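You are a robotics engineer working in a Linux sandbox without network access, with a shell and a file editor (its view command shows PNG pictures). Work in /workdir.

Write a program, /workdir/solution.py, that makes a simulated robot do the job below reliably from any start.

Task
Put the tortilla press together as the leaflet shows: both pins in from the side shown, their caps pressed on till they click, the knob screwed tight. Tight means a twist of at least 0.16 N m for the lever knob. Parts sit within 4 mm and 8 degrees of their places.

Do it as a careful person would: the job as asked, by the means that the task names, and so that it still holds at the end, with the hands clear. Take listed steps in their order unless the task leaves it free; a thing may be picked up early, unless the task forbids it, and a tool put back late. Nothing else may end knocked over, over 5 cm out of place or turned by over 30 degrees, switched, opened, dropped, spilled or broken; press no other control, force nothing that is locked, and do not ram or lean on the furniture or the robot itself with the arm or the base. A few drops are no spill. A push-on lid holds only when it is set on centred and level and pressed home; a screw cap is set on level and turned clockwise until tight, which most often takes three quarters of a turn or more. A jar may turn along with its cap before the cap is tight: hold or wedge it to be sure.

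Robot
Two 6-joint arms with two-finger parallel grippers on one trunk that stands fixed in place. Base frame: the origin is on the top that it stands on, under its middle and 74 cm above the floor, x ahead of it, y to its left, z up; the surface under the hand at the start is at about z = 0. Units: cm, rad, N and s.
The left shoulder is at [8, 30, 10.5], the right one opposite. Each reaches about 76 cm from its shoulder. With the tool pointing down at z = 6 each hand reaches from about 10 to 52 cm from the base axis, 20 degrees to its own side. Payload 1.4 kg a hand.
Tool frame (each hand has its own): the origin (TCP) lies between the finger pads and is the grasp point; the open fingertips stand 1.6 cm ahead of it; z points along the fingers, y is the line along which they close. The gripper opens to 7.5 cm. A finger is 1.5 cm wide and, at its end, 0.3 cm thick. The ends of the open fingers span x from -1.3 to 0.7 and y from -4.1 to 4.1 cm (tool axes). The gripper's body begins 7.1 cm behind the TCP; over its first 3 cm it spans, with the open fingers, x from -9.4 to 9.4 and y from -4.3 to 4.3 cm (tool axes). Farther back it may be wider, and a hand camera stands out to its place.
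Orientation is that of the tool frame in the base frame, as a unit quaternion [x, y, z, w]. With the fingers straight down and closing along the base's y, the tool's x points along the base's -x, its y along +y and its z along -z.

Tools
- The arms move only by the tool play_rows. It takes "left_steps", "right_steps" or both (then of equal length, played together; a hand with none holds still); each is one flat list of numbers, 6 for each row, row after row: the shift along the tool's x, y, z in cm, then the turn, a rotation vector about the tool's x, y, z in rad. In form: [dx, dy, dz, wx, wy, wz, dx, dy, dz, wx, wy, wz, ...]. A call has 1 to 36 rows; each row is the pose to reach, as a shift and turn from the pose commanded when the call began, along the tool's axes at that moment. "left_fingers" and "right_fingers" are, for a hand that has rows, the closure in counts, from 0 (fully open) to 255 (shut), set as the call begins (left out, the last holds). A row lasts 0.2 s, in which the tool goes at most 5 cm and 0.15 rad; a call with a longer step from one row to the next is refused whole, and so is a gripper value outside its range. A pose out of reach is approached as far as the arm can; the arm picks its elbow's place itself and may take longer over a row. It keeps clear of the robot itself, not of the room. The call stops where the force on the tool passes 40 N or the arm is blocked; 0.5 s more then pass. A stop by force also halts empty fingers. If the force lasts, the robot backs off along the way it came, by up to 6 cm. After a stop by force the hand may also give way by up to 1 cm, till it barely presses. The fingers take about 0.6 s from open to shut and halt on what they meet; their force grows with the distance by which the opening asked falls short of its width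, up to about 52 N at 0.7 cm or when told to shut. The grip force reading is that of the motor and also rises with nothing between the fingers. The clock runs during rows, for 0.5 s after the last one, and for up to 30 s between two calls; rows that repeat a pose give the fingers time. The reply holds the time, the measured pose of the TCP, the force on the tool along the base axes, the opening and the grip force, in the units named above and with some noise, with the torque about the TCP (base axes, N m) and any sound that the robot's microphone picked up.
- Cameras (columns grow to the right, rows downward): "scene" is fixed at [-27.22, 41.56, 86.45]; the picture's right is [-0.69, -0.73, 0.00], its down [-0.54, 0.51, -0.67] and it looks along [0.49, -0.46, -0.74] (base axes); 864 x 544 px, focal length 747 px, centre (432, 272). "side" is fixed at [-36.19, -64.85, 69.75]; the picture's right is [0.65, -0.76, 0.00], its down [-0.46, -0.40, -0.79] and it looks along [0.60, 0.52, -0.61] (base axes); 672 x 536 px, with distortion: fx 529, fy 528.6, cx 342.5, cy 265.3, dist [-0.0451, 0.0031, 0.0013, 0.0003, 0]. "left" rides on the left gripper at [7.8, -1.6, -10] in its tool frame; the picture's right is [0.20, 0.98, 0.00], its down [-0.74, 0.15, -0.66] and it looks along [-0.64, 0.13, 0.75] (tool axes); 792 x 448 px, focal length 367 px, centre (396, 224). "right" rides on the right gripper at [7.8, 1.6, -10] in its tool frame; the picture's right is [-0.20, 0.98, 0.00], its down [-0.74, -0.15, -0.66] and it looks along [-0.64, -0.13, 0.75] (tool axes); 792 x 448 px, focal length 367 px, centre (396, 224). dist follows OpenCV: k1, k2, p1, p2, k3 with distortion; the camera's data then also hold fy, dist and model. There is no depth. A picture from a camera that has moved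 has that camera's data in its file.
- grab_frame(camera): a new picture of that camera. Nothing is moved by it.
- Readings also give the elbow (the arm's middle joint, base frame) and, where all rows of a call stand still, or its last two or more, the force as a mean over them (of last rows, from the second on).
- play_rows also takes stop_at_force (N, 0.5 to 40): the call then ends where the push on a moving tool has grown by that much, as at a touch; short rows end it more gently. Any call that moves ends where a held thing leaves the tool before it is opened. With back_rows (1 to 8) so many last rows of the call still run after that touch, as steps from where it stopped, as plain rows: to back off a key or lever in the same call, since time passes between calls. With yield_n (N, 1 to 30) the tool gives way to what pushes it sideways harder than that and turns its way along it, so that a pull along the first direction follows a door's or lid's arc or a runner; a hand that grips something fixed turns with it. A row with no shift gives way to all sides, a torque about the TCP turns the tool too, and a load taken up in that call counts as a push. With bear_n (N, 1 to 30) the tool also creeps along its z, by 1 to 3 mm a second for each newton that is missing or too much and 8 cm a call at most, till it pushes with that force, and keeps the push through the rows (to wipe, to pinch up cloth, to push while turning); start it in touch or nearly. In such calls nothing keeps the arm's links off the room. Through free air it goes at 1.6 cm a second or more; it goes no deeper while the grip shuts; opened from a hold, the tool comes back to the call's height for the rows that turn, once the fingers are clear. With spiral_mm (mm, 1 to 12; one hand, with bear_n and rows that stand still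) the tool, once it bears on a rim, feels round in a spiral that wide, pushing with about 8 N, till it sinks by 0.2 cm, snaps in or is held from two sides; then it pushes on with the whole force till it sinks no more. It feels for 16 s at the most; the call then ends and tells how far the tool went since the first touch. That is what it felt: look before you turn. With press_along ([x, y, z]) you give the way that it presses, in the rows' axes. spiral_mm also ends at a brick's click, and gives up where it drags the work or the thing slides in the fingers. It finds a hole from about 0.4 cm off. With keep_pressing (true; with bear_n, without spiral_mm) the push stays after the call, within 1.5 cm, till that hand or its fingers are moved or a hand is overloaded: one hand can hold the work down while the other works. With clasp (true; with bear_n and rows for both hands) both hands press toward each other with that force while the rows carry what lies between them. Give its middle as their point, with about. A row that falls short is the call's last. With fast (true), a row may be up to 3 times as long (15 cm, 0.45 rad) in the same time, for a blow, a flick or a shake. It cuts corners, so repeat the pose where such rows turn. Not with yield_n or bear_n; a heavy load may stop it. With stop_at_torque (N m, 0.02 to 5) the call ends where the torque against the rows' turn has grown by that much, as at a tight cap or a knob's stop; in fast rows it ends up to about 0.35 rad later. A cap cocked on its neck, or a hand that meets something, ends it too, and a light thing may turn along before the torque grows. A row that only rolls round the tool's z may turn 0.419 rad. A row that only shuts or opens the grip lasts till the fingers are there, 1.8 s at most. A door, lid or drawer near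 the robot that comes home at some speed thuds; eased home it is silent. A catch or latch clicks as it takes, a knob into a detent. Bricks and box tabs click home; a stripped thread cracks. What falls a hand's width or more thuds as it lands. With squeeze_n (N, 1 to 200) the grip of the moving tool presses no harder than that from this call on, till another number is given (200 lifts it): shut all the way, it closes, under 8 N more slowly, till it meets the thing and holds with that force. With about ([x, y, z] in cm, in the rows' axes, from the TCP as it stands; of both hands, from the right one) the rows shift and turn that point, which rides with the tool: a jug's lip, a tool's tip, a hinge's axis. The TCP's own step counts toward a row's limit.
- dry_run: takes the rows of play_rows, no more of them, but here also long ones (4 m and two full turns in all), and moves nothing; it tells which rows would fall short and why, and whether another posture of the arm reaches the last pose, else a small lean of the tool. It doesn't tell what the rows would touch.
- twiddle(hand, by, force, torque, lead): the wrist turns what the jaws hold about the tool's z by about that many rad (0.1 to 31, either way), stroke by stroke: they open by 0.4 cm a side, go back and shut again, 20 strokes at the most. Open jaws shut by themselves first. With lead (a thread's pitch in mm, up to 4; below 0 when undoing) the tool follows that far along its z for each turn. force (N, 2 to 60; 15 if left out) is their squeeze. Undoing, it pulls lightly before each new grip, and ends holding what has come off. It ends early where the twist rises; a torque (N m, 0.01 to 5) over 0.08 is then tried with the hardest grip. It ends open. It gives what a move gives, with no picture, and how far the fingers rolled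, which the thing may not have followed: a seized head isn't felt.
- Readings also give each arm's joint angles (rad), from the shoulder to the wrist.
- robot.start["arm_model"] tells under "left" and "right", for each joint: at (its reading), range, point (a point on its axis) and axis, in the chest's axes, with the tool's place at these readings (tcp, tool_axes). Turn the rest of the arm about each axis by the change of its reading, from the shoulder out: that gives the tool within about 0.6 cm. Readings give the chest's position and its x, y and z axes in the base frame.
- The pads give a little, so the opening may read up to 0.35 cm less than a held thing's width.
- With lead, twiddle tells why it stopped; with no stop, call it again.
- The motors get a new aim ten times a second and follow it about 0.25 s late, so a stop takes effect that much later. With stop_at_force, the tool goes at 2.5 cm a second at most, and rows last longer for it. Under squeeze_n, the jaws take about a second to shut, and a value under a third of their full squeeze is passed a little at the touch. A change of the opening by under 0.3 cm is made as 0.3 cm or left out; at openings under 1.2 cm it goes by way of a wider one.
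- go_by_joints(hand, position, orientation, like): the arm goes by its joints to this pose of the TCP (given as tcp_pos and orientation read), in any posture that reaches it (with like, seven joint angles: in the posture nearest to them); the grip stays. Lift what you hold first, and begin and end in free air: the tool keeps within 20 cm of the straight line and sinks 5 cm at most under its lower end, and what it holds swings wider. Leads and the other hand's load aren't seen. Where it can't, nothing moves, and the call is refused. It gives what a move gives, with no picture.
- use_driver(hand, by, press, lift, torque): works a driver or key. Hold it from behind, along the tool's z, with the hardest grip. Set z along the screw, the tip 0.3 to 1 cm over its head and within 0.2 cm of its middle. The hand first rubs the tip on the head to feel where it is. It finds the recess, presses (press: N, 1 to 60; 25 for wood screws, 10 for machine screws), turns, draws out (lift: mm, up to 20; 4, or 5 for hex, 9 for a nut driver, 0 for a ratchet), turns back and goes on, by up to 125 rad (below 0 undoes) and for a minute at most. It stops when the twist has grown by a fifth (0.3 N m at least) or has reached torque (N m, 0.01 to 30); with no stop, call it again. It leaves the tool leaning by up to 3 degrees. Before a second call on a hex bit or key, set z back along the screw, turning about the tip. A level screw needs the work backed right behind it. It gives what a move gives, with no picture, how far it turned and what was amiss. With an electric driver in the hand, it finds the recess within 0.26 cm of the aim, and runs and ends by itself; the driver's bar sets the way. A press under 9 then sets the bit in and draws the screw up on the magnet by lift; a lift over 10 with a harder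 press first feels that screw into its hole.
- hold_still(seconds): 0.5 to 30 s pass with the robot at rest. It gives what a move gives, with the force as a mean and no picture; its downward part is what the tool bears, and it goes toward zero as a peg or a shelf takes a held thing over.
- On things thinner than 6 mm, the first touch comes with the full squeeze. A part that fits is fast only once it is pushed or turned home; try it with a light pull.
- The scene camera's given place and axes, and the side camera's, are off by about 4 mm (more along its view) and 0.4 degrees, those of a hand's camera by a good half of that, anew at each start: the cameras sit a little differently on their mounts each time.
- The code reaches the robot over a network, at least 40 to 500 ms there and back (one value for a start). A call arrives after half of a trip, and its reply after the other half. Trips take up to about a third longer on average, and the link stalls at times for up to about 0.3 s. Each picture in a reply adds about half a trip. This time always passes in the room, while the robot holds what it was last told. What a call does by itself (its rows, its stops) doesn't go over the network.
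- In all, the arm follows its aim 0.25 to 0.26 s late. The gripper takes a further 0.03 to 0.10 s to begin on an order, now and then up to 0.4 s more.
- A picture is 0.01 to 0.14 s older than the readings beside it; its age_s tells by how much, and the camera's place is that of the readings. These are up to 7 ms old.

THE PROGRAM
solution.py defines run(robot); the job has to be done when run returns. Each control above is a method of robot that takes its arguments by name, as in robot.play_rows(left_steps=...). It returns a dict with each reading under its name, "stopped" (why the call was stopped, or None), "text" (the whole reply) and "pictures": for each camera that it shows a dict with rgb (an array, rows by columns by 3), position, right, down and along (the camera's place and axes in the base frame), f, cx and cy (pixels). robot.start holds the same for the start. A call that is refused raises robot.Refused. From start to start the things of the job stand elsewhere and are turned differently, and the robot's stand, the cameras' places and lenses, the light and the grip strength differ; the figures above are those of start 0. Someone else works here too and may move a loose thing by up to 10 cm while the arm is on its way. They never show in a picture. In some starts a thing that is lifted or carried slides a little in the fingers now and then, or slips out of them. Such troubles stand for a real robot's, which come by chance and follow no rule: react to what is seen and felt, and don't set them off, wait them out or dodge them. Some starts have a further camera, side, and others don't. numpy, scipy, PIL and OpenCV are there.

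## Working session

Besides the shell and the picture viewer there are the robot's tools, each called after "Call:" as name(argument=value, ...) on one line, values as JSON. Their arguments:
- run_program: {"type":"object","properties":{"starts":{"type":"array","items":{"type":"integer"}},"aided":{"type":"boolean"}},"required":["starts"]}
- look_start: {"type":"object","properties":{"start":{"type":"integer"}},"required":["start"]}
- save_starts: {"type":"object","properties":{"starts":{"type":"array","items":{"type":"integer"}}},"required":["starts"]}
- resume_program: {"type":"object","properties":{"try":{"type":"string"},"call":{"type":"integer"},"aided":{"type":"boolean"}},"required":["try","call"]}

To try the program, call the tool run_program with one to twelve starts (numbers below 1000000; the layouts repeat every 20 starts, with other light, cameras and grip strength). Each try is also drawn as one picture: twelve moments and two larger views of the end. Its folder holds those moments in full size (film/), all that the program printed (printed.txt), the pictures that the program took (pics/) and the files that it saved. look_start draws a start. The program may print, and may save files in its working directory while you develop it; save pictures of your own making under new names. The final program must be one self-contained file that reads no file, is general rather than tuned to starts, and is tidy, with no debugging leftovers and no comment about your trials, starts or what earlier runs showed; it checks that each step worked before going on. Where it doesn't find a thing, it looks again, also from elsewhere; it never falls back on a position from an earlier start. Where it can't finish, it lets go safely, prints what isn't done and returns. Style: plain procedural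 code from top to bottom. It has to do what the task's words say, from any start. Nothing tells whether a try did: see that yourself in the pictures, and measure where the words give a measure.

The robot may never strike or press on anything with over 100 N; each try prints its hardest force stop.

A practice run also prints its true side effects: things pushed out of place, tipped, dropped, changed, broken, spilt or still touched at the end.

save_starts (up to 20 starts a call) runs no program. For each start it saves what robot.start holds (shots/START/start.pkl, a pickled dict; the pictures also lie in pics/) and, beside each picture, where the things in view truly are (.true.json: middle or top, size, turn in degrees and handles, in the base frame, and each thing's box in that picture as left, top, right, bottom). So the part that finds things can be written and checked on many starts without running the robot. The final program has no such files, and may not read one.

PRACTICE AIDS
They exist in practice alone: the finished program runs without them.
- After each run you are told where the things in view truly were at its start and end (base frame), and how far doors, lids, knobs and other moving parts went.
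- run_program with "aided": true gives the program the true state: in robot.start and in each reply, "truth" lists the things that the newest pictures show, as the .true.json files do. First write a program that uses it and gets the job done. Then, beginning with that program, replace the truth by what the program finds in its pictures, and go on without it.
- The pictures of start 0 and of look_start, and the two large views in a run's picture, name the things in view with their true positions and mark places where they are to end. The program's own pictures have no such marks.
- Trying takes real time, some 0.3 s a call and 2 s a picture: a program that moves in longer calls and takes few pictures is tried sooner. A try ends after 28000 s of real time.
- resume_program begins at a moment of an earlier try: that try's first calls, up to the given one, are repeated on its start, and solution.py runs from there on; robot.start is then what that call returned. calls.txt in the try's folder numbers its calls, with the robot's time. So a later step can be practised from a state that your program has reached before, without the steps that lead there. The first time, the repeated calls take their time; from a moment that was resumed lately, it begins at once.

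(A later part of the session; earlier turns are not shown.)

Call:
run_program(starts=[502,503,504,505,506,507,508,509,510,512,516,519])

```text
start 502: the program ran to its end; ended at 1355 s after 533 calls; force stops 0; side effects: none; picture: runs/032_start502/film.png
truly, at the start (base frame, cm): press base middle [24.9, 1.1, 3.9], turned -76.0 degrees; upper press plate middle [38.1, 29.5, 2.0], turned -138.0 degrees; press lever middle [34.8, -24.0, 1.9], turned -88.0 degrees; hinge pin middle [40.2, -35.3, 1.3], turned -100.0 degrees; hinge pin middle [46.2, -35.1, 1.3], turned -100.0 degrees; lever knob middle [21.7, -42.8, 2.3], turned 47.0 degrees; pin cap middle [22.7, 28.2, 1.3], turned 175.0 degrees; pin cap middle [23.1, 21.7, 1.3], turned 175.0 degrees; blue plate tray middle [34.6, 29.9, 0.8], turned -87.0 degrees; blue lever tray middle [35.5, -31.0, 0.8], turned -88.0 degrees; yellow t-shirt middle [34.8, -58.0, 3.9], its own corners (two of the hem, then the upper outer ends) [[34.1, -62.9, 0.6], [35.8, -58.4, 0.5], [42.9, -52.7, 0.5], [24.2, -59.7, 0.5]], the middle of its top edge [33.8, -53.8, 1.1], 18% lying open; pink washing basket middle [34.2, 58.0, 3.5], turned -90.0 degrees; teal t-shirt middle [33.9, 58.7, 4.0], its own corners (two of the hem, then the upper outer ends) [[34.1, 50.9, 0.5], [33.9, 57.4, 0.5], [43.0, 63.5, 0.5], [26.0, 52.9, 0.5]], the middle of its top edge [35.5, 66.0, 1.6], 18% lying open; blue washing basket middle [34.2, -58.0, 3.5], turned -90.0 degrees; orange napkin middle [58.6, 58.0, 2.0], its own corners [[50.4, 63.6, 0.5], [53.0, 50.0, 0.5], [64.2, 49.1, 2.7], [67.5, 66.1, 2.2]], 31% lying open; white linen basket middle [58.9, 58.0, 2.3], turned -90.0 degrees
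truly, at the end (base frame, cm): press base middle [27.8, 0.8, 3.9], turned -90.0 degrees; upper press plate middle [26.3, 0.7, 4.0], turned -90.0 degrees; press lever middle [26.7, 0.8, 7.1], turned -90.0 degrees; hinge pin middle [38.1, 0.8, 6.5], turned -49.0 degrees; lever knob middle [15.8, 0.8, 9.4], turned 130.0 degrees; pin cap middle [17.5, 4.5, 3.3], turned 0.0 degrees; pin cap middle [38.1, 4.5, 6.6], turned 0.0 degrees; blue plate tray middle [34.6, 29.9, 0.8], turned -87.0 degrees; blue lever tray middle [35.5, -31.0, 0.8], turned -88.0 degrees; yellow t-shirt middle [34.8, -58.0, 3.9], its own corners (two of the hem, then the upper outer ends) [[34.1, -62.9, 0.6], [35.8, -58.4, 0.5], [42.9, -52.7, 0.5], [24.2, -59.7, 0.5]], the middle of its top edge [33.8, -53.8, 1.1], 18% lying open; teal t-shirt middle [33.9, 58.7, 4.0], its own corners (two of the hem, then the upper outer ends) [[34.1, 50.9, 0.5], [33.9, 57.4, 0.5], [43.0, 63.5, 0.5], [26.0, 52.9, 0.5]], the middle of its top edge [35.5, 66.0, 1.6], 18% lying open; pink washing basket middle [34.2, 58.0, 3.5], turned -90.0 degrees; blue washing basket middle [34.2, -58.0, 3.5], turned -90.0 degrees; orange napkin middle [58.6, 58.0, 2.0], its own corners [[50.4, 63.6, 0.5], [53.0, 50.0, 0.5], [64.2, 49.1, 2.7], [67.5, 66.1, 2.2]], 31% lying open; white linen basket middle [58.9, 58.0, 2.3], turned -90.0 degrees; green dish towel middle [58.8, -58.4, 2.2], its own corners [[67.5, -51.9, 0.5], [50.7, -49.2, 0.5], [50.3, -63.8, 0.5], [67.5, -66.2, 0.5]], 25% lying open
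The press is put together.

start 503: the program ran to its end; ended at 1431 s after 567 calls; force stops 0; side effects: none; picture: runs/032_start503/film.png
truly, at the start (base frame, cm): press base middle [24.2, -0.5, 3.9], turned -77.0 degrees; upper press plate middle [40.3, 31.5, 2.0], turned -90.0 degrees; press lever middle [34.6, -23.0, 1.9], turned -87.0 degrees; hinge pin middle [40.2, -34.1, 1.3], turned -99.0 degrees; hinge pin middle [46.2, -33.8, 1.3], turned -99.0 degrees; lever knob middle [23.8, -36.6, 2.3], turned 94.0 degrees; pin cap middle [24.2, 28.5, 1.3], turned 172.0 degrees; pin cap middle [24.2, 22.0, 1.3], turned 172.0 degrees; blue plate tray middle [36.2, 29.5, 0.8], turned -90.0 degrees; blue lever tray middle [35.5, -29.9, 0.8], turned -87.0 degrees; yellow t-shirt middle [34.8, -58.0, 3.9], its own corners (two of the hem, then the upper outer ends) [[34.1, -62.9, 0.6], [35.8, -58.4, 0.5], [42.9, -52.7, 0.5], [24.2, -59.7, 0.5]], the middle of its top edge [33.8, -53.8, 1.1], 18% lying open; pink washing basket middle [34.2, 58.0, 3.5], turned -90.0 degrees; teal t-shirt middle [33.9, 58.7, 4.0], its own corners (two of the hem, then the upper outer ends) [[34.1, 50.9, 0.5], [33.9, 57.4, 0.5], [43.0, 63.5, 0.5], [26.0, 52.9, 0.5]], the middle of its top edge [35.5, 66.0, 1.6], 18% lying open; blue washing basket middle [34.2, -58.0, 3.5], turned -90.0 degrees; orange napkin middle [58.6, 58.0, 2.0], its own corners [[50.4, 63.6, 0.5], [53.0, 50.0, 0.5], [64.2, 49.1, 2.7], [67.5, 66.1, 2.2]], 31% lying open; white linen basket middle [58.9, 58.0, 2.3], turned -90.0 degrees
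truly, at the end (base frame, cm): press base middle [27.6, -1.2, 3.9], turned -90.0 degrees; upper press plate middle [26.1, -1.1, 4.0], turned -90.0 degrees; press lever middle [26.5, -1.2, 7.1], turned -90.0 degrees; hinge pin middle [17.3, -1.2, 3.3], turned 180.0 degrees; hinge pin middle [37.9, -1.4, 6.6], turned -179.0 degrees; lever knob middle [15.6, -1.1, 9.4], turned -155.0 degrees; pin cap middle [17.4, 2.6, 3.3], turned 0.0 degrees; pin cap middle [37.9, 2.4, 6.6], turned -4.0 degrees; blue lever tray middle [35.5, -29.9, 0.8], turned -87.0 degrees; blue plate tray middle [36.2, 29.5, 0.8], turned -90.0 degrees; yellow t-shirt middle [34.8, -58.0, 3.9], its own corners (two of the hem, then the upper outer ends) [[34.1, -62.9, 0.6], [35.8, -58.4, 0.5], [42.9, -52.7, 0.5], [24.2, -59.7, 0.5]], the middle of its top edge [33.8, -53.8, 1.1], 18% lying open; teal t-shirt middle [33.9, 58.7, 4.0], its own corners (two of the hem, then the upper outer ends) [[34.1, 50.9, 0.5], [33.9, 57.4, 0.5], [43.0, 63.5, 0.5], [26.0, 52.9, 0.5]], the middle of its top edge [35.5, 66.0, 1.6], 18% lying open; pink washing basket middle [34.2, 58.0, 3.5], turned -90.0 degrees; blue washing basket middle [34.2, -58.0, 3.5], turned -90.0 degrees; orange napkin middle [58.6, 58.0, 2.0], its own corners [[50.4, 63.6, 0.5], [53.0, 50.0, 0.5], [64.2, 49.1, 2.7], [67.5, 66.1, 2.2]], 31% lying open; green dish towel middle [58.8, -58.4, 2.2], its own corners [[67.5, -51.9, 0.5], [50.7, -49.2, 0.5], [50.3, -63.8, 0.5], [67.5, -66.2, 0.5]], 25% lying open
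Trouble (fit the plate): the plate and the base were not seen together
Trouble (fit the first pin): the right hand found no free way
The press is put together.

start 504: the program ran to its end; ended at 1439 s after 512 calls; force stops 0; side effects: none; picture: runs/032_start504/film.png
truly, at the start (base frame, cm): press base middle [21.2, -10.7, 3.9], turned 74.0 degrees; upper press plate middle [35.3, 21.5, 2.0], turned -90.0 degrees; press lever middle [29.5, -32.6, 1.9], turned -90.0 degrees; hinge pin middle [34.6, -44.0, 1.3], turned -101.0 degrees; hinge pin middle [40.6, -43.9, 1.3], turned -101.0 degrees; lever knob middle [15.6, -49.5, 2.3], turned -53.0 degrees; pin cap middle [19.2, 18.5, 1.3], turned 172.0 degrees; pin cap middle [19.2, 12.0, 1.3], turned 172.0 degrees; blue plate tray middle [31.2, 19.5, 0.8], turned -90.0 degrees; blue lever tray middle [30.1, -39.6, 0.8], turned -90.0 degrees; teal t-shirt middle [28.9, 48.7, 4.0], its own corners (two of the hem, then the upper outer ends) [[29.1, 40.9, 0.5], [28.9, 47.4, 0.5], [38.0, 53.5, 0.5], [21.0, 42.9, 0.5]], the middle of its top edge [30.5, 56.0, 1.6], 18% lying open; pink washing basket middle [29.2, 48.0, 3.5], turned -90.0 degrees; orange napkin middle [53.6, 48.0, 2.0], its own corners [[45.4, 53.6, 0.5], [48.0, 40.0, 0.5], [59.2, 39.1, 2.7], [62.5, 56.1, 2.2]], 31% lying open; white linen basket middle [53.9, 48.0, 2.3], turned -90.0 degrees; press leaflet middle [58.8, -10.0, 13.3], turned -90.0 degrees; yellow t-shirt middle [29.8, -68.0, 3.9], its own corners (two of the hem, then the upper outer ends) [[29.1, -72.9, 0.6], [30.8, -68.4, 0.5], [37.9, -62.7, 0.5], [19.2, -69.7, 0.5]], the middle of its top edge [28.8, -63.8, 1.1], 18% lying open
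truly, at the end (base frame, cm): press base middle [30.1, -5.0, 3.9], turned -91.0 degrees; upper press plate middle [28.6, -5.0, 4.0], turned -91.0 degrees; press lever middle [28.9, -4.9, 7.1], turned -91.0 degrees; hinge pin middle [40.4, -5.3, 6.6], turned 179.0 degrees; hinge pin middle [19.8, -4.8, 3.3], turned -1.0 degrees; lever knob middle [18.1, -4.7, 9.4], turned 177.0 degrees; pin cap middle [40.4, -1.5, 6.6], turned 179.0 degrees; pin cap middle [19.9, -1.0, 3.3], turned -1.0 degrees; blue lever tray middle [30.9, -39.5, 0.8], turned -89.0 degrees; blue plate tray middle [31.2, 19.7, 0.8], turned -90.0 degrees; teal t-shirt middle [28.9, 48.7, 4.0], its own corners (two of the hem, then the upper outer ends) [[29.1, 40.9, 0.5], [28.9, 47.4, 0.5], [38.0, 53.5, 0.5], [21.0, 42.9, 0.5]], the middle of its top edge [30.5, 56.0, 1.6], 18% lying open; pink washing basket middle [29.2, 48.0, 3.5], turned -90.0 degrees; orange napkin middle [53.6, 48.0, 2.0], its own corners [[45.4, 53.6, 0.5], [48.0, 40.0, 0.5], [59.2, 39.1, 2.7], [62.5, 56.1, 2.2]], 31% lying open; white linen basket middle [53.9, 48.0, 2.3], turned -90.0 degrees; press leaflet middle [58.8, -10.0, 13.3], turned -90.0 degrees; yellow t-shirt middle [29.8, -68.0, 3.9], its own corners (two of the hem, then the upper outer ends) [[29.1, -72.9, 0.6], [30.8, -68.4, 0.5], [37.9, -62.7, 0.5], [19.2, -69.7, 0.5]], the middle of its top edge [28.8, -63.8, 1.1], 18% lying open
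The press is put together.

start 505: the program ran to its end; ended at 1498 s after 561 calls; force stops 0; side effects: none; picture: runs/032_start505/film.png
truly, at the start (base frame, cm): press base middle [29.4, -4.6, 3.9], turned -75.0 degrees; upper press plate middle [41.4, 21.5, 2.0], turned 14.0 degrees; press lever middle [35.7, -27.5, 1.9], turned -90.0 degrees; hinge pin middle [40.7, -39.0, 1.3], turned -102.0 degrees; hinge pin middle [46.7, -39.0, 1.3], turned -102.0 degrees; lever knob middle [21.1, -42.5, 2.3], turned 31.0 degrees; pin cap middle [24.2, 23.5, 1.3], turned 172.0 degrees; pin cap middle [24.2, 17.0, 1.3], turned 172.0 degrees; blue plate tray middle [36.2, 24.5, 0.8], turned -90.0 degrees; blue lever tray middle [36.2, -34.5, 0.8], turned -90.0 degrees; teal t-shirt middle [33.9, 53.7, 4.0], its own corners (two of the hem, then the upper outer ends) [[34.1, 45.9, 0.5], [33.9, 52.4, 0.5], [43.0, 58.5, 0.5], [26.0, 47.9, 0.5]], the middle of its top edge [35.5, 61.0, 1.6], 18% lying open; pink washing basket middle [34.2, 53.0, 3.5], turned -90.0 degrees; orange napkin middle [58.6, 53.0, 2.0], its own corners [[50.4, 58.6, 0.5], [53.0, 45.0, 0.5], [64.2, 44.1, 2.7], [67.5, 61.1, 2.2]], 31% lying open; white linen basket middle [58.9, 53.0, 2.3], turned -90.0 degrees; press leaflet middle [63.8, -5.0, 13.3], turned -90.0 degrees; yellow t-shirt middle [34.8, -63.0, 3.9], its own corners (two of the hem, then the upper outer ends) [[34.1, -67.9, 0.6], [35.8, -63.4, 0.5], [42.9, -57.7, 0.5], [24.2, -64.7, 0.5]], the middle of its top edge [33.8, -58.8, 1.1], 18% lying open
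truly, at the end (base frame, cm): press base middle [27.6, -0.3, 3.9], turned -92.0 degrees; upper press plate middle [26.1, -0.3, 4.0], turned -92.0 degrees; press lever middle [26.5, -0.2, 7.1], turned -92.0 degrees; hinge pin middle [17.3, 0.0, 3.3], turned 178.0 degrees; hinge pin middle [37.9, -0.8, 6.6], turned 179.0 degrees; lever knob middle [15.6, 0.1, 9.4], turned 179.0 degrees; pin cap middle [17.4, 3.7, 3.3], turned -2.0 degrees; pin cap middle [38.0, 3.0, 6.6], turned 179.0 degrees; blue lever tray middle [36.2, -34.5, 0.8], turned -90.0 degrees; blue plate tray middle [36.2, 24.5, 0.8], turned -90.0 degrees; teal t-shirt middle [33.9, 53.7, 4.0], its own corners (two of the hem, then the upper outer ends) [[34.1, 45.9, 0.5], [33.9, 52.4, 0.5], [43.0, 58.5, 0.5], [26.0, 47.9, 0.5]], the middle of its top edge [35.5, 61.0, 1.6], 18% lying open; pink washing basket middle [34.2, 53.0, 3.5], turned -90.0 degrees; yellow t-shirt middle [34.8, -63.0, 3.9], its own corners (two of the hem, then the upper outer ends) [[34.1, -67.9, 0.6], [35.8, -63.4, 0.5], [42.9, -57.7, 0.5], [24.2, -64.7, 0.5]], the middle of its top edge [33.8, -58.8, 1.1], 18% lying open; blue washing basket middle [34.2, -63.0, 3.5], turned -90.0 degrees; orange napkin middle [58.6, 53.0, 2.0], its own corners [[50.4, 58.6, 0.5], [53.0, 45.0, 0.5], [64.2, 44.1, 2.7], [67.5, 61.1, 2.2]], 31% lying open; white linen basket middle [58.9, 53.0, 2.3], turned -90.0 degrees
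The press is put together.

start 506: the program ran to its end; ended at 1304 s after 541 calls; force stops 0; side effects: none; picture: runs/032_start506/film.png
truly, at the start (base frame, cm): press base middle [32.2, 8.6, 3.9], turned -73.0 degrees; upper press plate middle [39.7, 34.8, 2.0], turned -34.0 degrees; press lever middle [34.7, -13.1, 1.9], turned -91.0 degrees; hinge pin middle [39.6, -24.6, 1.3], turned -102.0 degrees; hinge pin middle [45.6, -24.6, 1.3], turned -102.0 degrees; lever knob middle [24.5, -27.1, 2.3], turned -104.0 degrees; pin cap middle [23.3, 38.1, 1.3], turned 172.0 degrees; pin cap middle [23.3, 31.6, 1.3], turned 172.0 degrees; blue plate tray middle [35.4, 39.1, 0.8], turned -91.0 degrees; blue lever tray middle [35.1, -20.1, 0.8], turned -91.0 degrees; yellow t-shirt middle [34.8, -48.0, 3.9], its own corners (two of the hem, then the upper outer ends) [[34.1, -52.9, 0.6], [35.8, -48.4, 0.5], [42.9, -42.7, 0.5], [24.2, -49.7, 0.5]], the middle of its top edge [33.8, -43.8, 1.1], 18% lying open; blue washing basket middle [34.2, -48.0, 3.5], turned -90.0 degrees; green dish towel middle [58.8, -48.4, 2.2], its own corners [[67.5, -41.9, 0.5], [50.7, -39.2, 0.5], [50.3, -53.8, 0.5], [67.5, -56.2, 0.5]], 25% lying open; grey linen basket middle [58.9, -48.0, 2.3], turned -90.0 degrees; press leaflet middle [63.8, 10.0, 13.3], turned -90.0 degrees; pink washing basket middle [34.2, 68.0, 3.5], turned -90.0 degrees
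truly, at the end (base frame, cm): press base middle [29.3, 4.5, 3.9], turned -88.0 degrees; upper press plate middle [27.8, 4.4, 4.0], turned -88.0 degrees; press lever middle [28.1, 4.5, 7.1], turned -88.0 degrees; lever knob middle [17.3, 4.1, 9.4], turned 42.0 degrees; pin cap middle [39.4, 8.7, 6.6], turned -166.0 degrees; pin cap middle [18.8, 7.9, 3.3], turned -178.0 degrees; blue plate tray middle [35.4, 39.1, 0.8], turned -91.0 degrees; blue lever tray middle [35.1, -20.1, 0.8], turned -91.0 degrees; yellow t-shirt middle [34.8, -48.0, 3.9], its own corners (two of the hem, then the upper outer ends) [[34.1, -52.9, 0.6], [35.8, -48.4, 0.5], [42.9, -42.7, 0.5], [24.2, -49.7, 0.5]], the middle of its top edge [33.8, -43.8, 1.1], 18% lying open; blue washing basket middle [34.2, -48.0, 3.5], turned -90.0 degrees; green dish towel middle [58.8, -48.4, 2.2], its own corners [[67.5, -41.9, 0.5], [50.7, -39.2, 0.5], [50.3, -53.8, 0.5], [67.5, -56.2, 0.5]], 25% lying open; grey linen basket middle [58.9, -48.0, 2.3], turned -90.0 degrees; press leaflet middle [63.8, 10.0, 13.3], turned -90.0 degrees; teal t-shirt middle [33.9, 68.7, 4.0], its own corners (two of the hem, then the upper outer ends) [[34.1, 60.9, 0.5], [33.9, 67.4, 0.5], [43.0, 73.5, 0.5], [26.0, 62.9, 0.5]], the middle of its top edge [35.5, 76.0, 1.6], 18% lying open; pink washing basket middle [34.2, 68.0, 3.5], turned -90.0 degrees
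Trouble (fit the first cap): the cap did not click
The press is put together.

start 507: the program ran to its end; ended at 1367 s after 499 calls; force stops 0; side effects: none; picture: runs/032_start507/film.png
truly, at the start (base frame, cm): press base middle [33.3, 1.0, 3.9], turned -117.0 degrees; upper press plate middle [40.5, 30.1, 2.0], turned -158.0 degrees; press lever middle [35.7, -22.5, 1.9], turned -90.0 degrees; hinge pin middle [40.7, -34.0, 1.3], turned -102.0 degrees; hinge pin middle [46.7, -34.0, 1.3], turned -102.0 degrees; lever knob middle [23.7, -34.5, 2.3], turned 18.0 degrees; pin cap middle [24.2, 28.5, 1.3], turned 172.0 degrees; pin cap middle [24.2, 22.0, 1.3], turned 172.0 degrees; blue plate tray middle [36.2, 29.5, 0.8], turned -90.0 degrees; blue lever tray middle [36.2, -29.5, 0.8], turned -90.0 degrees; yellow t-shirt middle [34.8, -58.0, 3.9], its own corners (two of the hem, then the upper outer ends) [[34.1, -62.9, 0.6], [35.8, -58.4, 0.5], [42.9, -52.7, 0.5], [24.2, -59.7, 0.5]], the middle of its top edge [33.8, -53.8, 1.1], 18% lying open; pink washing basket middle [34.2, 58.0, 3.5], turned -90.0 degrees; teal t-shirt middle [33.9, 58.7, 4.0], its own corners (two of the hem, then the upper outer ends) [[34.1, 50.9, 0.5], [33.9, 57.4, 0.5], [43.0, 63.5, 0.5], [26.0, 52.9, 0.5]], the middle of its top edge [35.5, 66.0, 1.6], 18% lying open; blue washing basket middle [34.2, -58.0, 3.5], turned -90.0 degrees; orange napkin middle [58.6, 58.0, 2.0], its own corners [[50.4, 63.6, 0.5], [53.0, 50.0, 0.5], [64.2, 49.1, 2.7], [67.5, 66.1, 2.2]], 31% lying open; white linen basket middle [58.9, 58.0, 2.3], turned -90.0 degrees
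truly, at the end (base frame, cm): press base middle [29.0, 2.0, 3.9], turned -88.0 degrees; upper press plate middle [27.5, 2.1, 4.0], turned -87.0 degrees; press lever middle [27.9, 2.0, 7.1], turned -87.0 degrees; hinge pin middle [18.8, 1.6, 3.3], turned 2.0 degrees; hinge pin middle [39.3, 2.3, 6.6], turned -107.0 degrees; lever knob middle [17.0, 1.5, 9.4], turned -167.0 degrees; pin cap middle [39.1, 6.1, 6.6], turned 2.0 degrees; pin cap middle [18.6, 5.3, 3.3], turned 3.0 degrees; blue plate tray middle [36.2, 29.5, 0.8], turned -90.0 degrees; blue lever tray middle [36.2, -29.5, 0.8], turned -90.0 degrees; teal t-shirt middle [33.9, 58.7, 4.0], its own corners (two of the hem, then the upper outer ends) [[34.1, 50.9, 0.5], [33.9, 57.4, 0.5], [43.0, 63.5, 0.5], [26.0, 52.9, 0.5]], the middle of its top edge [35.5, 66.0, 1.6], 18% lying open; yellow t-shirt middle [34.8, -58.0, 3.9], its own corners (two of the hem, then the upper outer ends) [[34.1, -62.9, 0.6], [35.8, -58.4, 0.5], [42.9, -52.7, 0.5], [24.2, -59.7, 0.5]], the middle of its top edge [33.8, -53.8, 1.1], 18% lying open; pink washing basket middle [34.2, 58.0, 3.5], turned -90.0 degrees; blue washing basket middle [34.2, -58.0, 3.5], turned -90.0 degrees; orange napkin middle [58.6, 58.0, 2.0], its own corners [[50.4, 63.6, 0.5], [53.0, 50.0, 0.5], [64.2, 49.1, 2.7], [67.5, 66.1, 2.2]], 31% lying open; white linen basket middle [58.9, 58.0, 2.3], turned -90.0 degrees
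The press is put together.

start 508: the program ran to its end; ended at 1307 s after 531 calls; force stops 0; side effects: none; picture: runs/032_start508/film.png
truly, at the start (base frame, cm): press base middle [22.0, -7.3, 3.9], turned -114.0 degrees; upper press plate middle [44.0, 28.4, 2.0], turned -9.0 degrees; press lever middle [35.1, -29.4, 1.9], turned -90.0 degrees; hinge pin middle [40.0, -40.9, 1.3], turned -102.0 degrees; hinge pin middle [46.0, -40.9, 1.3], turned -102.0 degrees; lever knob middle [20.2, -47.3, 2.3], turned -85.0 degrees; pin cap middle [24.2, 23.5, 1.3], turned 171.0 degrees; pin cap middle [24.2, 17.0, 1.3], turned 171.0 degrees; blue plate tray middle [36.2, 24.5, 0.8], turned -90.0 degrees; blue lever tray middle [35.5, -36.4, 0.8], turned -90.0 degrees; teal t-shirt middle [33.9, 53.7, 4.0], its own corners (two of the hem, then the upper outer ends) [[34.1, 45.9, 0.5], [33.9, 52.4, 0.5], [43.0, 58.5, 0.5], [26.0, 47.9, 0.5]], the middle of its top edge [35.5, 61.0, 1.6], 18% lying open; pink washing basket middle [34.2, 53.0, 3.5], turned -90.0 degrees; orange napkin middle [58.6, 53.0, 2.0], its own corners [[50.4, 58.6, 0.5], [53.0, 45.0, 0.5], [64.2, 44.1, 2.7], [67.5, 61.1, 2.2]], 31% lying open; white linen basket middle [58.9, 53.0, 2.3], turned -90.0 degrees; press leaflet middle [63.9, -6.3, 13.3], turned -90.0 degrees; yellow t-shirt middle [34.8, -63.0, 3.9], its own corners (two of the hem, then the upper outer ends) [[34.1, -67.9, 0.6], [35.8, -63.4, 0.5], [42.9, -57.7, 0.5], [24.2, -64.7, 0.5]], the middle of its top edge [33.8, -58.8, 1.1], 18% lying open
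truly, at the end (base frame, cm): press base middle [26.9, -4.9, 3.9], turned -91.0 degrees; upper press plate middle [25.4, -4.7, 4.0], turned -91.0 degrees; press lever middle [25.8, -4.9, 7.1], turned -91.0 degrees; hinge pin middle [37.2, -5.2, 6.6], turned -178.0 degrees; hinge pin middle [16.6, -4.7, 3.3], turned 179.0 degrees; lever knob middle [14.9, -4.7, 9.4], turned -11.0 degrees; pin cap middle [16.7, -1.0, 3.3], turned -1.0 degrees; pin cap middle [37.2, -1.4, 6.6], turned -12.0 degrees; blue lever tray middle [35.8, -36.5, 0.8], turned -90.0 degrees; blue plate tray middle [36.2, 24.5, 0.8], turned -90.0 degrees; teal t-shirt middle [33.9, 53.7, 4.0], its own corners (two of the hem, then the upper outer ends) [[34.1, 45.9, 0.5], [33.9, 52.4, 0.5], [43.0, 58.5, 0.5], [26.0, 47.9, 0.5]], the middle of its top edge [35.5, 61.0, 1.6], 18% lying open; pink washing basket middle [34.2, 53.0, 3.5], turned -90.0 degrees; yellow t-shirt middle [34.8, -63.0, 3.9], its own corners (two of the hem, then the upper outer ends) [[34.1, -67.9, 0.6], [35.8, -63.4, 0.5], [42.9, -57.7, 0.5], [24.2, -64.7, 0.5]], the middle of its top edge [33.8, -58.8, 1.1], 18% lying open; blue washing basket middle [34.2, -63.0, 3.5], turned -90.0 degrees; orange napkin middle [58.6, 53.0, 2.0], its own corners [[50.4, 58.6, 0.5], [53.0, 45.0, 0.5], [64.2, 44.1, 2.7], [67.5, 61.1, 2.2]], 31% lying open; white linen basket middle [58.9, 53.0, 2.3], turned -90.0 degrees
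The press is put together.

start 509: the program ran to its end; ended at 1195 s after 520 calls; force stops 0; side effects: none; picture: runs/032_start509/film.png
truly, at the start (base frame, cm): press base middle [41.1, -5.2, 3.9], turned -19.0 degrees; upper press plate middle [41.1, 21.1, 2.0], turned 109.0 degrees; press lever middle [34.3, -28.6, 1.9], turned -93.0 degrees; hinge pin middle [38.7, -40.3, 1.3], turned -105.0 degrees; hinge pin middle [44.7, -40.6, 1.3], turned -105.0 degrees; lever knob middle [20.7, -41.7, 2.3], turned -42.0 degrees; pin cap middle [24.2, 23.5, 1.3], turned 172.0 degrees; pin cap middle [24.2, 17.0, 1.3], turned 172.0 degrees; blue plate tray middle [36.2, 24.5, 0.8], turned -90.0 degrees; blue lever tray middle [34.4, -35.6, 0.8], turned -93.0 degrees; teal t-shirt middle [33.9, 53.7, 4.0], its own corners (two of the hem, then the upper outer ends) [[34.1, 45.9, 0.5], [33.9, 52.4, 0.5], [43.0, 58.5, 0.5], [26.0, 47.9, 0.5]], the middle of its top edge [35.5, 61.0, 1.6], 18% lying open; pink washing basket middle [34.2, 53.0, 3.5], turned -90.0 degrees; orange napkin middle [58.6, 53.0, 2.0], its own corners [[50.4, 58.6, 0.5], [53.0, 45.0, 0.5], [64.2, 44.1, 2.7], [67.5, 61.1, 2.2]], 31% lying open; white linen basket middle [58.9, 53.0, 2.3], turned -90.0 degrees; press leaflet middle [63.8, -5.0, 13.3], turned -90.0 degrees; yellow t-shirt middle [34.8, -63.0, 3.9], its own corners (two of the hem, then the upper outer ends) [[34.1, -67.9, 0.6], [35.8, -63.4, 0.5], [42.9, -57.7, 0.5], [24.2, -64.7, 0.5]], the middle of its top edge [33.8, -58.8, 1.1], 18% lying open
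truly, at the end (base frame, cm): press base middle [28.4, -6.0, 3.9], turned -94.0 degrees; upper press plate middle [26.9, -5.8, 4.0], turned -95.0 degrees; press lever middle [27.3, -5.9, 7.1], turned -94.0 degrees; hinge pin middle [38.6, -6.8, 6.6], turned -63.0 degrees; hinge pin middle [18.1, -5.2, 3.3], turned -4.0 degrees; lever knob middle [16.4, -5.2, 9.4], turned 96.0 degrees; pin cap middle [38.9, -3.0, 6.6], turned -5.0 degrees; pin cap middle [18.4, -1.5, 3.3], turned -4.0 degrees; blue lever tray middle [34.4, -35.6, 0.8], turned -93.0 degrees; blue plate tray middle [36.2, 24.5, 0.8], turned -90.0 degrees; teal t-shirt middle [33.9, 53.7, 4.0], its own corners (two of the hem, then the upper outer ends) [[34.1, 45.9, 0.5], [33.9, 52.4, 0.5], [43.0, 58.5, 0.5], [26.0, 47.9, 0.5]], the middle of its top edge [35.5, 61.0, 1.6], 18% lying open; pink washing basket middle [34.2, 53.0, 3.5], turned -90.0 degrees; yellow t-shirt middle [34.8, -63.0, 3.9], its own corners (two of the hem, then the upper outer ends) [[34.1, -67.9, 0.6], [35.8, -63.4, 0.5], [42.9, -57.7, 0.5], [24.2, -64.7, 0.5]], the middle of its top edge [33.8, -58.8, 1.1], 18% lying open; blue washing basket middle [34.2, -63.0, 3.5], turned -90.0 degrees; orange napkin middle [58.6, 53.0, 2.0], its own corners [[50.4, 58.6, 0.5], [53.0, 45.0, 0.5], [64.2, 44.1, 2.7], [67.5, 61.1, 2.2]], 31% lying open; white linen basket middle [58.9, 53.0, 2.3], turned -90.0 degrees
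The press is put together.

start 510: the program ran to its end; ended at 1223 s after 519 calls; force stops 0; side effects: none; picture: runs/032_start510/film.png
truly, at the start (base frame, cm): press base middle [28.7, 7.3, 3.9], turned 78.0 degrees; upper press plate middle [41.2, 36.6, 2.0], turned 1.0 degrees; press lever middle [34.8, -13.7, 1.9], turned -92.0 degrees; hinge pin middle [39.4, -25.3, 1.3], turned -104.0 degrees; hinge pin middle [45.4, -25.5, 1.3], turned -104.0 degrees; lever knob middle [22.3, -24.1, 2.3], turned 175.0 degrees; pin cap middle [24.2, 38.5, 1.3], turned 172.0 degrees; pin cap middle [24.2, 32.0, 1.3], turned 172.0 degrees; blue plate tray middle [36.2, 39.5, 0.8], turned -90.0 degrees; blue lever tray middle [35.0, -20.7, 0.8], turned -92.0 degrees; yellow t-shirt middle [34.8, -48.0, 3.9], its own corners (two of the hem, then the upper outer ends) [[34.1, -52.9, 0.6], [35.8, -48.4, 0.5], [42.9, -42.7, 0.5], [24.2, -49.7, 0.5]], the middle of its top edge [33.8, -43.8, 1.1], 18% lying open; blue washing basket middle [34.2, -48.0, 3.5], turned -90.0 degrees; green dish towel middle [58.8, -48.4, 2.2], its own corners [[67.5, -41.9, 0.5], [50.7, -39.2, 0.5], [50.3, -53.8, 0.5], [67.5, -56.2, 0.5]], 25% lying open; grey linen basket middle [58.9, -48.0, 2.3], turned -90.0 degrees; press leaflet middle [63.8, 10.0, 13.3], turned -90.0 degrees; pink washing basket middle [34.2, 68.0, 3.5], turned -90.0 degrees
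truly, at the end (base frame, cm): press base middle [28.3, 5.0, 3.9], turned -88.0 degrees; upper press plate middle [26.7, 4.9, 4.0], turned -88.0 degrees; press lever middle [27.1, 5.1, 7.1], turned -88.0 degrees; hinge pin middle [38.5, 5.2, 6.6], turned -178.0 degrees; hinge pin middle [18.0, 4.5, 3.3], turned -178.0 degrees; lever knob middle [16.3, 4.7, 9.4], turned -34.0 degrees; pin cap middle [17.8, 8.3, 3.3], turned 21.0 degrees; pin cap middle [38.4, 9.0, 6.6], turned -175.0 degrees; blue plate tray middle [36.2, 39.5, 0.8], turned -90.0 degrees; blue lever tray middle [35.0, -20.7, 0.8], turned -92.0 degrees; yellow t-shirt middle [34.8, -48.0, 3.9], its own corners (two of the hem, then the upper outer ends) [[34.1, -52.9, 0.6], [35.8, -48.4, 0.5], [42.9, -42.7, 0.5], [24.2, -49.7, 0.5]], the middle of its top edge [33.8, -43.8, 1.1], 18% lying open; blue washing basket middle [34.2, -48.0, 3.5], turned -90.0 degrees; green dish towel middle [58.8, -48.4, 2.2], its own corners [[67.5, -41.9, 0.5], [50.7, -39.2, 0.5], [50.3, -53.8, 0.5], [67.5, -56.2, 0.5]], 25% lying open; grey linen basket middle [58.9, -48.0, 2.3], turned -90.0 degrees; teal t-shirt middle [33.9, 68.7, 4.0], its own corners (two of the hem, then the upper outer ends) [[34.1, 60.9, 0.5], [33.9, 67.4, 0.5], [43.0, 73.5, 0.5], [26.0, 62.9, 0.5]], the middle of its top edge [35.5, 76.0, 1.6], 18% lying open; pink washing basket middle [34.2, 68.0, 3.5], turned -90.0 degrees
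The press is put together.

start 512: the program ran to its end; ended at 495 s after 251 calls; force stops 0; side effects: none; picture: runs/032_start512/film.png
truly, at the start (base frame, cm): press base middle [33.6, 9.3, 3.9], turned -113.0 degrees; upper press plate middle [40.4, 42.8, 2.0], turned 111.0 degrees; press lever middle [34.3, -14.2, 1.9], turned -95.0 degrees; hinge pin middle [38.3, -26.0, 1.3], turned -107.0 degrees; hinge pin middle [44.2, -26.5, 1.3], turned -107.0 degrees; lever knob middle [19.2, -28.3, 2.3], turned -132.0 degrees; pin cap middle [24.2, 38.5, 1.3], turned 171.0 degrees; pin cap middle [24.2, 32.0, 1.3], turned 171.0 degrees; blue plate tray middle [36.2, 39.5, 0.8], turned -90.0 degrees; blue lever tray middle [34.2, -21.2, 0.8], turned -95.0 degrees; yellow t-shirt middle [34.8, -48.0, 3.9], its own corners (two of the hem, then the upper outer ends) [[34.1, -52.9, 0.6], [35.8, -48.4, 0.5], [42.9, -42.7, 0.5], [24.2, -49.7, 0.5]], the middle of its top edge [33.8, -43.8, 1.1], 18% lying open; blue washing basket middle [34.2, -48.0, 3.5], turned -90.0 degrees; green dish towel middle [58.8, -48.4, 2.2], its own corners [[67.5, -41.9, 0.5], [50.7, -39.2, 0.5], [50.3, -53.8, 0.5], [67.5, -56.2, 0.5]], 25% lying open; grey linen basket middle [58.9, -48.0, 2.3], turned -90.0 degrees; press leaflet middle [63.8, 10.0, 13.3], turned -90.0 degrees; pink washing basket middle [34.2, 68.0, 3.5], turned -90.0 degrees
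truly, at the end (base frame, cm): press base middle [27.8, 5.4, 3.9], turned -87.0 degrees; upper press plate middle [28.8, 38.7, 3.2], turned -134.0 degrees; press lever middle [34.3, -14.2, 1.9], turned -95.0 degrees; hinge pin middle [38.3, -26.0, 1.3], turned -107.0 degrees; hinge pin middle [44.2, -26.5, 1.3], turned -107.0 degrees; lever knob middle [19.2, -28.3, 2.3], turned -132.0 degrees; pin cap middle [24.0, 32.2, 1.3], turned 8.0 degrees; blue lever tray middle [34.2, -21.2, 0.8], turned -95.0 degrees; blue plate tray middle [36.2, 39.5, 0.8], turned -90.0 degrees; yellow t-shirt middle [34.8, -48.0, 3.9], its own corners (two of the hem, then the upper outer ends) [[34.1, -52.9, 0.6], [35.8, -48.4, 0.5], [42.9, -42.7, 0.5], [24.2, -49.7, 0.5]], the middle of its top edge [33.8, -43.8, 1.1], 18% lying open; blue washing basket middle [34.2, -48.0, 3.5], turned -90.0 degrees; green dish towel middle [58.8, -48.4, 2.2], its own corners [[67.5, -41.9, 0.5], [50.7, -39.2, 0.5], [50.3, -53.8, 0.5], [67.5, -56.2, 0.5]], 25% lying open; grey linen basket middle [58.9, -48.0, 2.3], turned -90.0 degrees; teal t-shirt middle [33.9, 68.7, 4.0], its own corners (two of the hem, then the upper outer ends) [[34.1, 60.9, 0.5], [33.9, 67.4, 0.5], [43.0, 73.5, 0.5], [26.0, 62.9, 0.5]], the middle of its top edge [35.5, 76.0, 1.6], 18% lying open; pink washing basket middle [34.2, 68.0, 3.5], turned -90.0 degrees; press leaflet middle [63.8, 10.0, 13.3], turned -90.0 degrees
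Trouble (fit the plate): the plate and the base were not seen together
Trouble (fit the plate): the fingers met something at the plate
Trouble (fit the plate): the plate was not found
Trouble (fit the plate): the fingers met something at the plate
Trouble (fit the plate): the fingers met something at the plate
Trouble (fit the plate): the fingers met something at the plate
Trouble (fit the plate): the fingers met something at the plate
Trouble (fit the plate): the fingers met something at the plate
Trouble (fit the plate): the fingers met something at the plate
Not done: fit the plate, fit the first pin, fit the first cap, fit the lever, fit the second pin, fit the second cap, fit the knob, straighten the lever

start 516: the program ran to its end; ended at 1251 s after 566 calls; force stops 0; side effects: none; picture: runs/032_start516/film.png
truly, at the start (base frame, cm): press base middle [23.7, 4.6, 3.9], turned 6.0 degrees; upper press plate middle [39.6, 39.3, 2.0], turned 61.0 degrees; press lever middle [34.7, -18.0, 1.9], turned -92.0 degrees; hinge pin middle [39.2, -29.6, 1.3], turned -104.0 degrees; hinge pin middle [45.2, -29.9, 1.3], turned -104.0 degrees; lever knob middle [21.2, -28.2, 2.3], turned -125.0 degrees; pin cap middle [24.2, 33.5, 1.3], turned 171.0 degrees; pin cap middle [24.2, 27.0, 1.3], turned 171.0 degrees; blue plate tray middle [36.2, 34.5, 0.8], turned -90.0 degrees; blue lever tray middle [34.8, -25.0, 0.8], turned -92.0 degrees; yellow t-shirt middle [34.8, -53.0, 3.9], its own corners (two of the hem, then the upper outer ends) [[34.1, -57.9, 0.6], [35.8, -53.4, 0.5], [42.9, -47.7, 0.5], [24.2, -54.7, 0.5]], the middle of its top edge [33.8, -48.8, 1.1], 18% lying open; blue washing basket middle [34.2, -53.0, 3.5],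 turned -90.0 degrees; green dish towel middle [58.8, -53.4, 2.2], its own corners [[67.5, -46.9, 0.5], [50.7, -44.2, 0.5], [50.3, -58.8, 0.5], [67.5, -61.2, 0.5]], 25% lying open; grey linen basket middle [58.9, -53.0, 2.3], turned -90.0 degrees; press leaflet middle [63.8, 5.0, 13.3], turned -90.0 degrees; pink washing basket middle [34.2, 63.0, 3.5], turned -90.0 degrees
truly, at the end (base frame, cm): press base middle [29.0, 0.8, 3.9], turned -89.0 degrees; upper press plate middle [27.5, 0.9, 4.0], turned -89.0 degrees; press lever middle [27.8, 0.8, 7.1], turned -88.0 degrees; hinge pin middle [39.2, 1.0, 6.6], turned -168.0 degrees; lever knob middle [17.0, 0.5, 9.4], turned 48.0 degrees; pin cap middle [18.6, 4.3, 3.3], turned 2.0 degrees; pin cap middle [39.1, 4.8, 6.6], turned 1.0 degrees; blue plate tray middle [36.2, 34.5, 0.8], turned -90.0 degrees; blue lever tray middle [34.8, -25.0, 0.8], turned -92.0 degrees; yellow t-shirt middle [34.8, -53.0, 3.9], its own corners (two of the hem, then the upper outer ends) [[34.1, -57.9, 0.6], [35.8, -53.4, 0.5], [42.9, -47.7, 0.5], [24.2, -54.7, 0.5]], the middle of its top edge [33.8, -48.8, 1.1], 18% lying open; blue washing basket middle [34.2, -53.0, 3.5], turned -90.0 degrees; teal t-shirt middle [33.9, 63.7, 4.0], its own corners (two of the hem, then the upper outer ends) [[34.1, 55.9, 0.5], [33.9, 62.4, 0.5], [43.0, 68.5, 0.5], [26.0, 57.9, 0.5]], the middle of its top edge [35.5, 71.0, 1.6], 18% lying open; pink washing basket middle [34.2, 63.0, 3.5], turned -90.0 degrees; green dish towel middle [58.8, -53.4, 2.2], its own corners [[67.5, -46.9, 0.5], [50.7, -44.2, 0.5], [50.3, -58.8, 0.5], [67.5, -61.2, 0.5]], 25% lying open; grey linen basket middle [58.9, -53.0, 2.3], turned -90.0 degrees; press leaflet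 middle [63.8, 5.0, 13.3], turned -90.0 degrees
The press is put together.

start 519: the program ran to its end; ended at 1260 s after 579 calls; force stops 0; side effects: none; picture: runs/032_start519/film.png
truly, at the start (base frame, cm): press base middle [37.6, -0.1, 3.9], turned -56.0 degrees; upper press plate middle [40.3, 31.5, 2.0], turned -90.0 degrees; press lever middle [34.8, -23.5, 1.9], turned -88.0 degrees; hinge pin middle [40.1, -34.8, 1.3], turned -100.0 degrees; hinge pin middle [46.1, -34.6, 1.3], turned -99.0 degrees; lever knob middle [19.9, -36.4, 2.3], turned 82.0 degrees; pin cap middle [24.2, 28.5, 1.3], turned 172.0 degrees; pin cap middle [24.2, 22.0, 1.3], turned 172.0 degrees; blue plate tray middle [36.2, 29.5, 0.8], turned -90.0 degrees; blue lever tray middle [35.4, -30.5, 0.8], turned -88.0 degrees; yellow t-shirt middle [34.8, -58.0, 3.9], its own corners (two of the hem, then the upper outer ends) [[34.1, -62.9, 0.6], [35.8, -58.4, 0.5], [42.9, -52.7, 0.5], [24.2, -59.7, 0.5]], the middle of its top edge [33.8, -53.8, 1.1], 18% lying open; pink washing basket middle [34.2, 58.0, 3.5], turned -90.0 degrees; teal t-shirt middle [33.9, 58.7, 4.0], its own corners (two of the hem, then the upper outer ends) [[34.1, 50.9, 0.5], [33.9, 57.4, 0.5], [43.0, 63.5, 0.5], [26.0, 52.9, 0.5]], the middle of its top edge [35.5, 66.0, 1.6], 18% lying open; blue washing basket middle [34.2, -58.0, 3.5], turned -90.0 degrees; orange napkin middle [58.6, 58.0, 2.0], its own corners [[50.4, 63.6, 0.5], [53.0, 50.0, 0.5], [64.2, 49.1, 2.7], [67.5, 66.1, 2.2]], 31% lying open; white linen basket middle [58.9, 58.0, 2.3], turned -90.0 degrees
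truly, at the end (base frame, cm): press base middle [27.6, -0.9, 3.9], turned -91.0 degrees; upper press plate middle [26.1, -0.8, 4.0], turned -91.0 degrees; press lever middle [26.5, -0.8, 7.1], turned -91.0 degrees; hinge pin middle [37.9, -1.2, 6.6], turned 180.0 degrees; hinge pin middle [17.3, -0.8, 3.3], turned -1.0 degrees; lever knob middle [15.7, -0.6, 9.4], turned -171.0 degrees; pin cap middle [17.4, 3.0, 3.3], turned -1.0 degrees; pin cap middle [38.0, 2.6, 6.6], turned -17.0 degrees; blue lever tray middle [35.6, -30.7, 0.8], turned -88.0 degrees; blue plate tray middle [36.2, 29.5, 0.8], turned -90.0 degrees; teal t-shirt middle [33.9, 58.7, 4.0], its own corners (two of the hem, then the upper outer ends) [[34.1, 50.9, 0.5], [33.9, 57.4, 0.5], [43.0, 63.5, 0.5], [26.0, 52.9, 0.5]], the middle of its top edge [35.5, 66.0, 1.6], 18% lying open; yellow t-shirt middle [34.8, -58.0, 3.9], its own corners (two of the hem, then the upper outer ends) [[34.1, -62.9, 0.6], [35.8, -58.4, 0.5], [42.9, -52.7, 0.5], [24.2, -59.7, 0.5]], the middle of its top edge [33.8, -53.8, 1.1], 18% lying open; pink washing basket middle [34.2, 58.0, 3.5], turned -90.0 degrees; blue washing basket middle [34.2, -58.0, 3.5], turned -90.0 degrees; green dish towel middle [58.8, -58.4, 2.2], its own corners [[67.5, -51.9, 0.5], [50.7, -49.2, 0.5], [50.3, -63.8, 0.5], [67.5, -66.2, 0.5]], 25% lying open; orange napkin middle [58.6, 58.0, 2.0], its own corners [[50.4, 63.6, 0.5], [53.0, 50.0, 0.5], [64.2, 49.1, 2.7], [67.5, 66.1, 2.2]], 31% lying open
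Trouble (fit the lever): the lever slipped out of the right hand
The press is put together.
```

```bash
cd /workdir && ls; cmp solution.py tmp/solution_v11.py && echo same; wc -l solution.py; ls runs | tail -15; cat runs/032_start512/printed.txt; ls runs/032_start512/pics | head -80
```

```text
build.py
dev
pics
runs
shots
solution.py
src
start0
tmp
same
2309 solution.py
029_start417
030_start417
031_start417
032_start502
032_start503
032_start504
032_start505
032_start506
032_start507
032_start508
032_start509
032_start510
032_start512
032_start516
032_start519
Trouble (fit the plate): the plate and the base were not seen together
Trouble (fit the plate): the fingers met something at the plate
Trouble (fit the plate): the plate was not found
Trouble (fit the plate): the fingers met something at the plate
Trouble (fit the plate): the fingers met something at the plate
Trouble (fit the plate): the fingers met something at the plate
Trouble (fit the plate): the fingers met something at the plate
Trouble (fit the plate): the fingers met something at the plate
Trouble (fit the plate): the fingers met something at the plate
Not done: fit the plate, fit the first pin, fit the first cap, fit the lever, fit the second pin, fit the second cap, fit the knob, straighten the lever
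000_left.json
000_left.png
000_right.json
000_right.png
000_scene.json
000_scene.png
000_side.json
000_side.png
001_scene.json
001_scene.png
002_side.json
002_side.png
003_scene.json
003_scene.png
004_side.json
004_side.png
007_right.json
007_right.png
009_right.json
009_right.png
012_right.json
012_right.png
016_left.json
016_left.png
018_left.json
018_left.png
019_scene.json
019_scene.png
020_side.json
020_side.png
022_left.json
022_left.png
023_scene.json
023_scene.png
024_side.json
024_side.png
026_right.json
026_right.png
027_scene.json
027_scene.png
028_side.json
028_side.png
030_right.json
030_right.png
031_scene.json
031_scene.png
034_left.json
034_left.png
036_left.json
036_left.png
052_left.json
052_left.png
056_left.json
056_left.png
059_left.json
059_left.png
078_left.json
078_left.png
081_left.json
081_left.png
088_left.json
088_left.png
092_left.json
092_left.png
097_right.json
097_right.png
099_right.json
099_right.png
105_right.json
105_right.png
108_right.json
108_right.png
123_left.json
123_left.png
126_left.json
126_left.png
141_left.json
141_left.png
144_left.json
144_left.png
```

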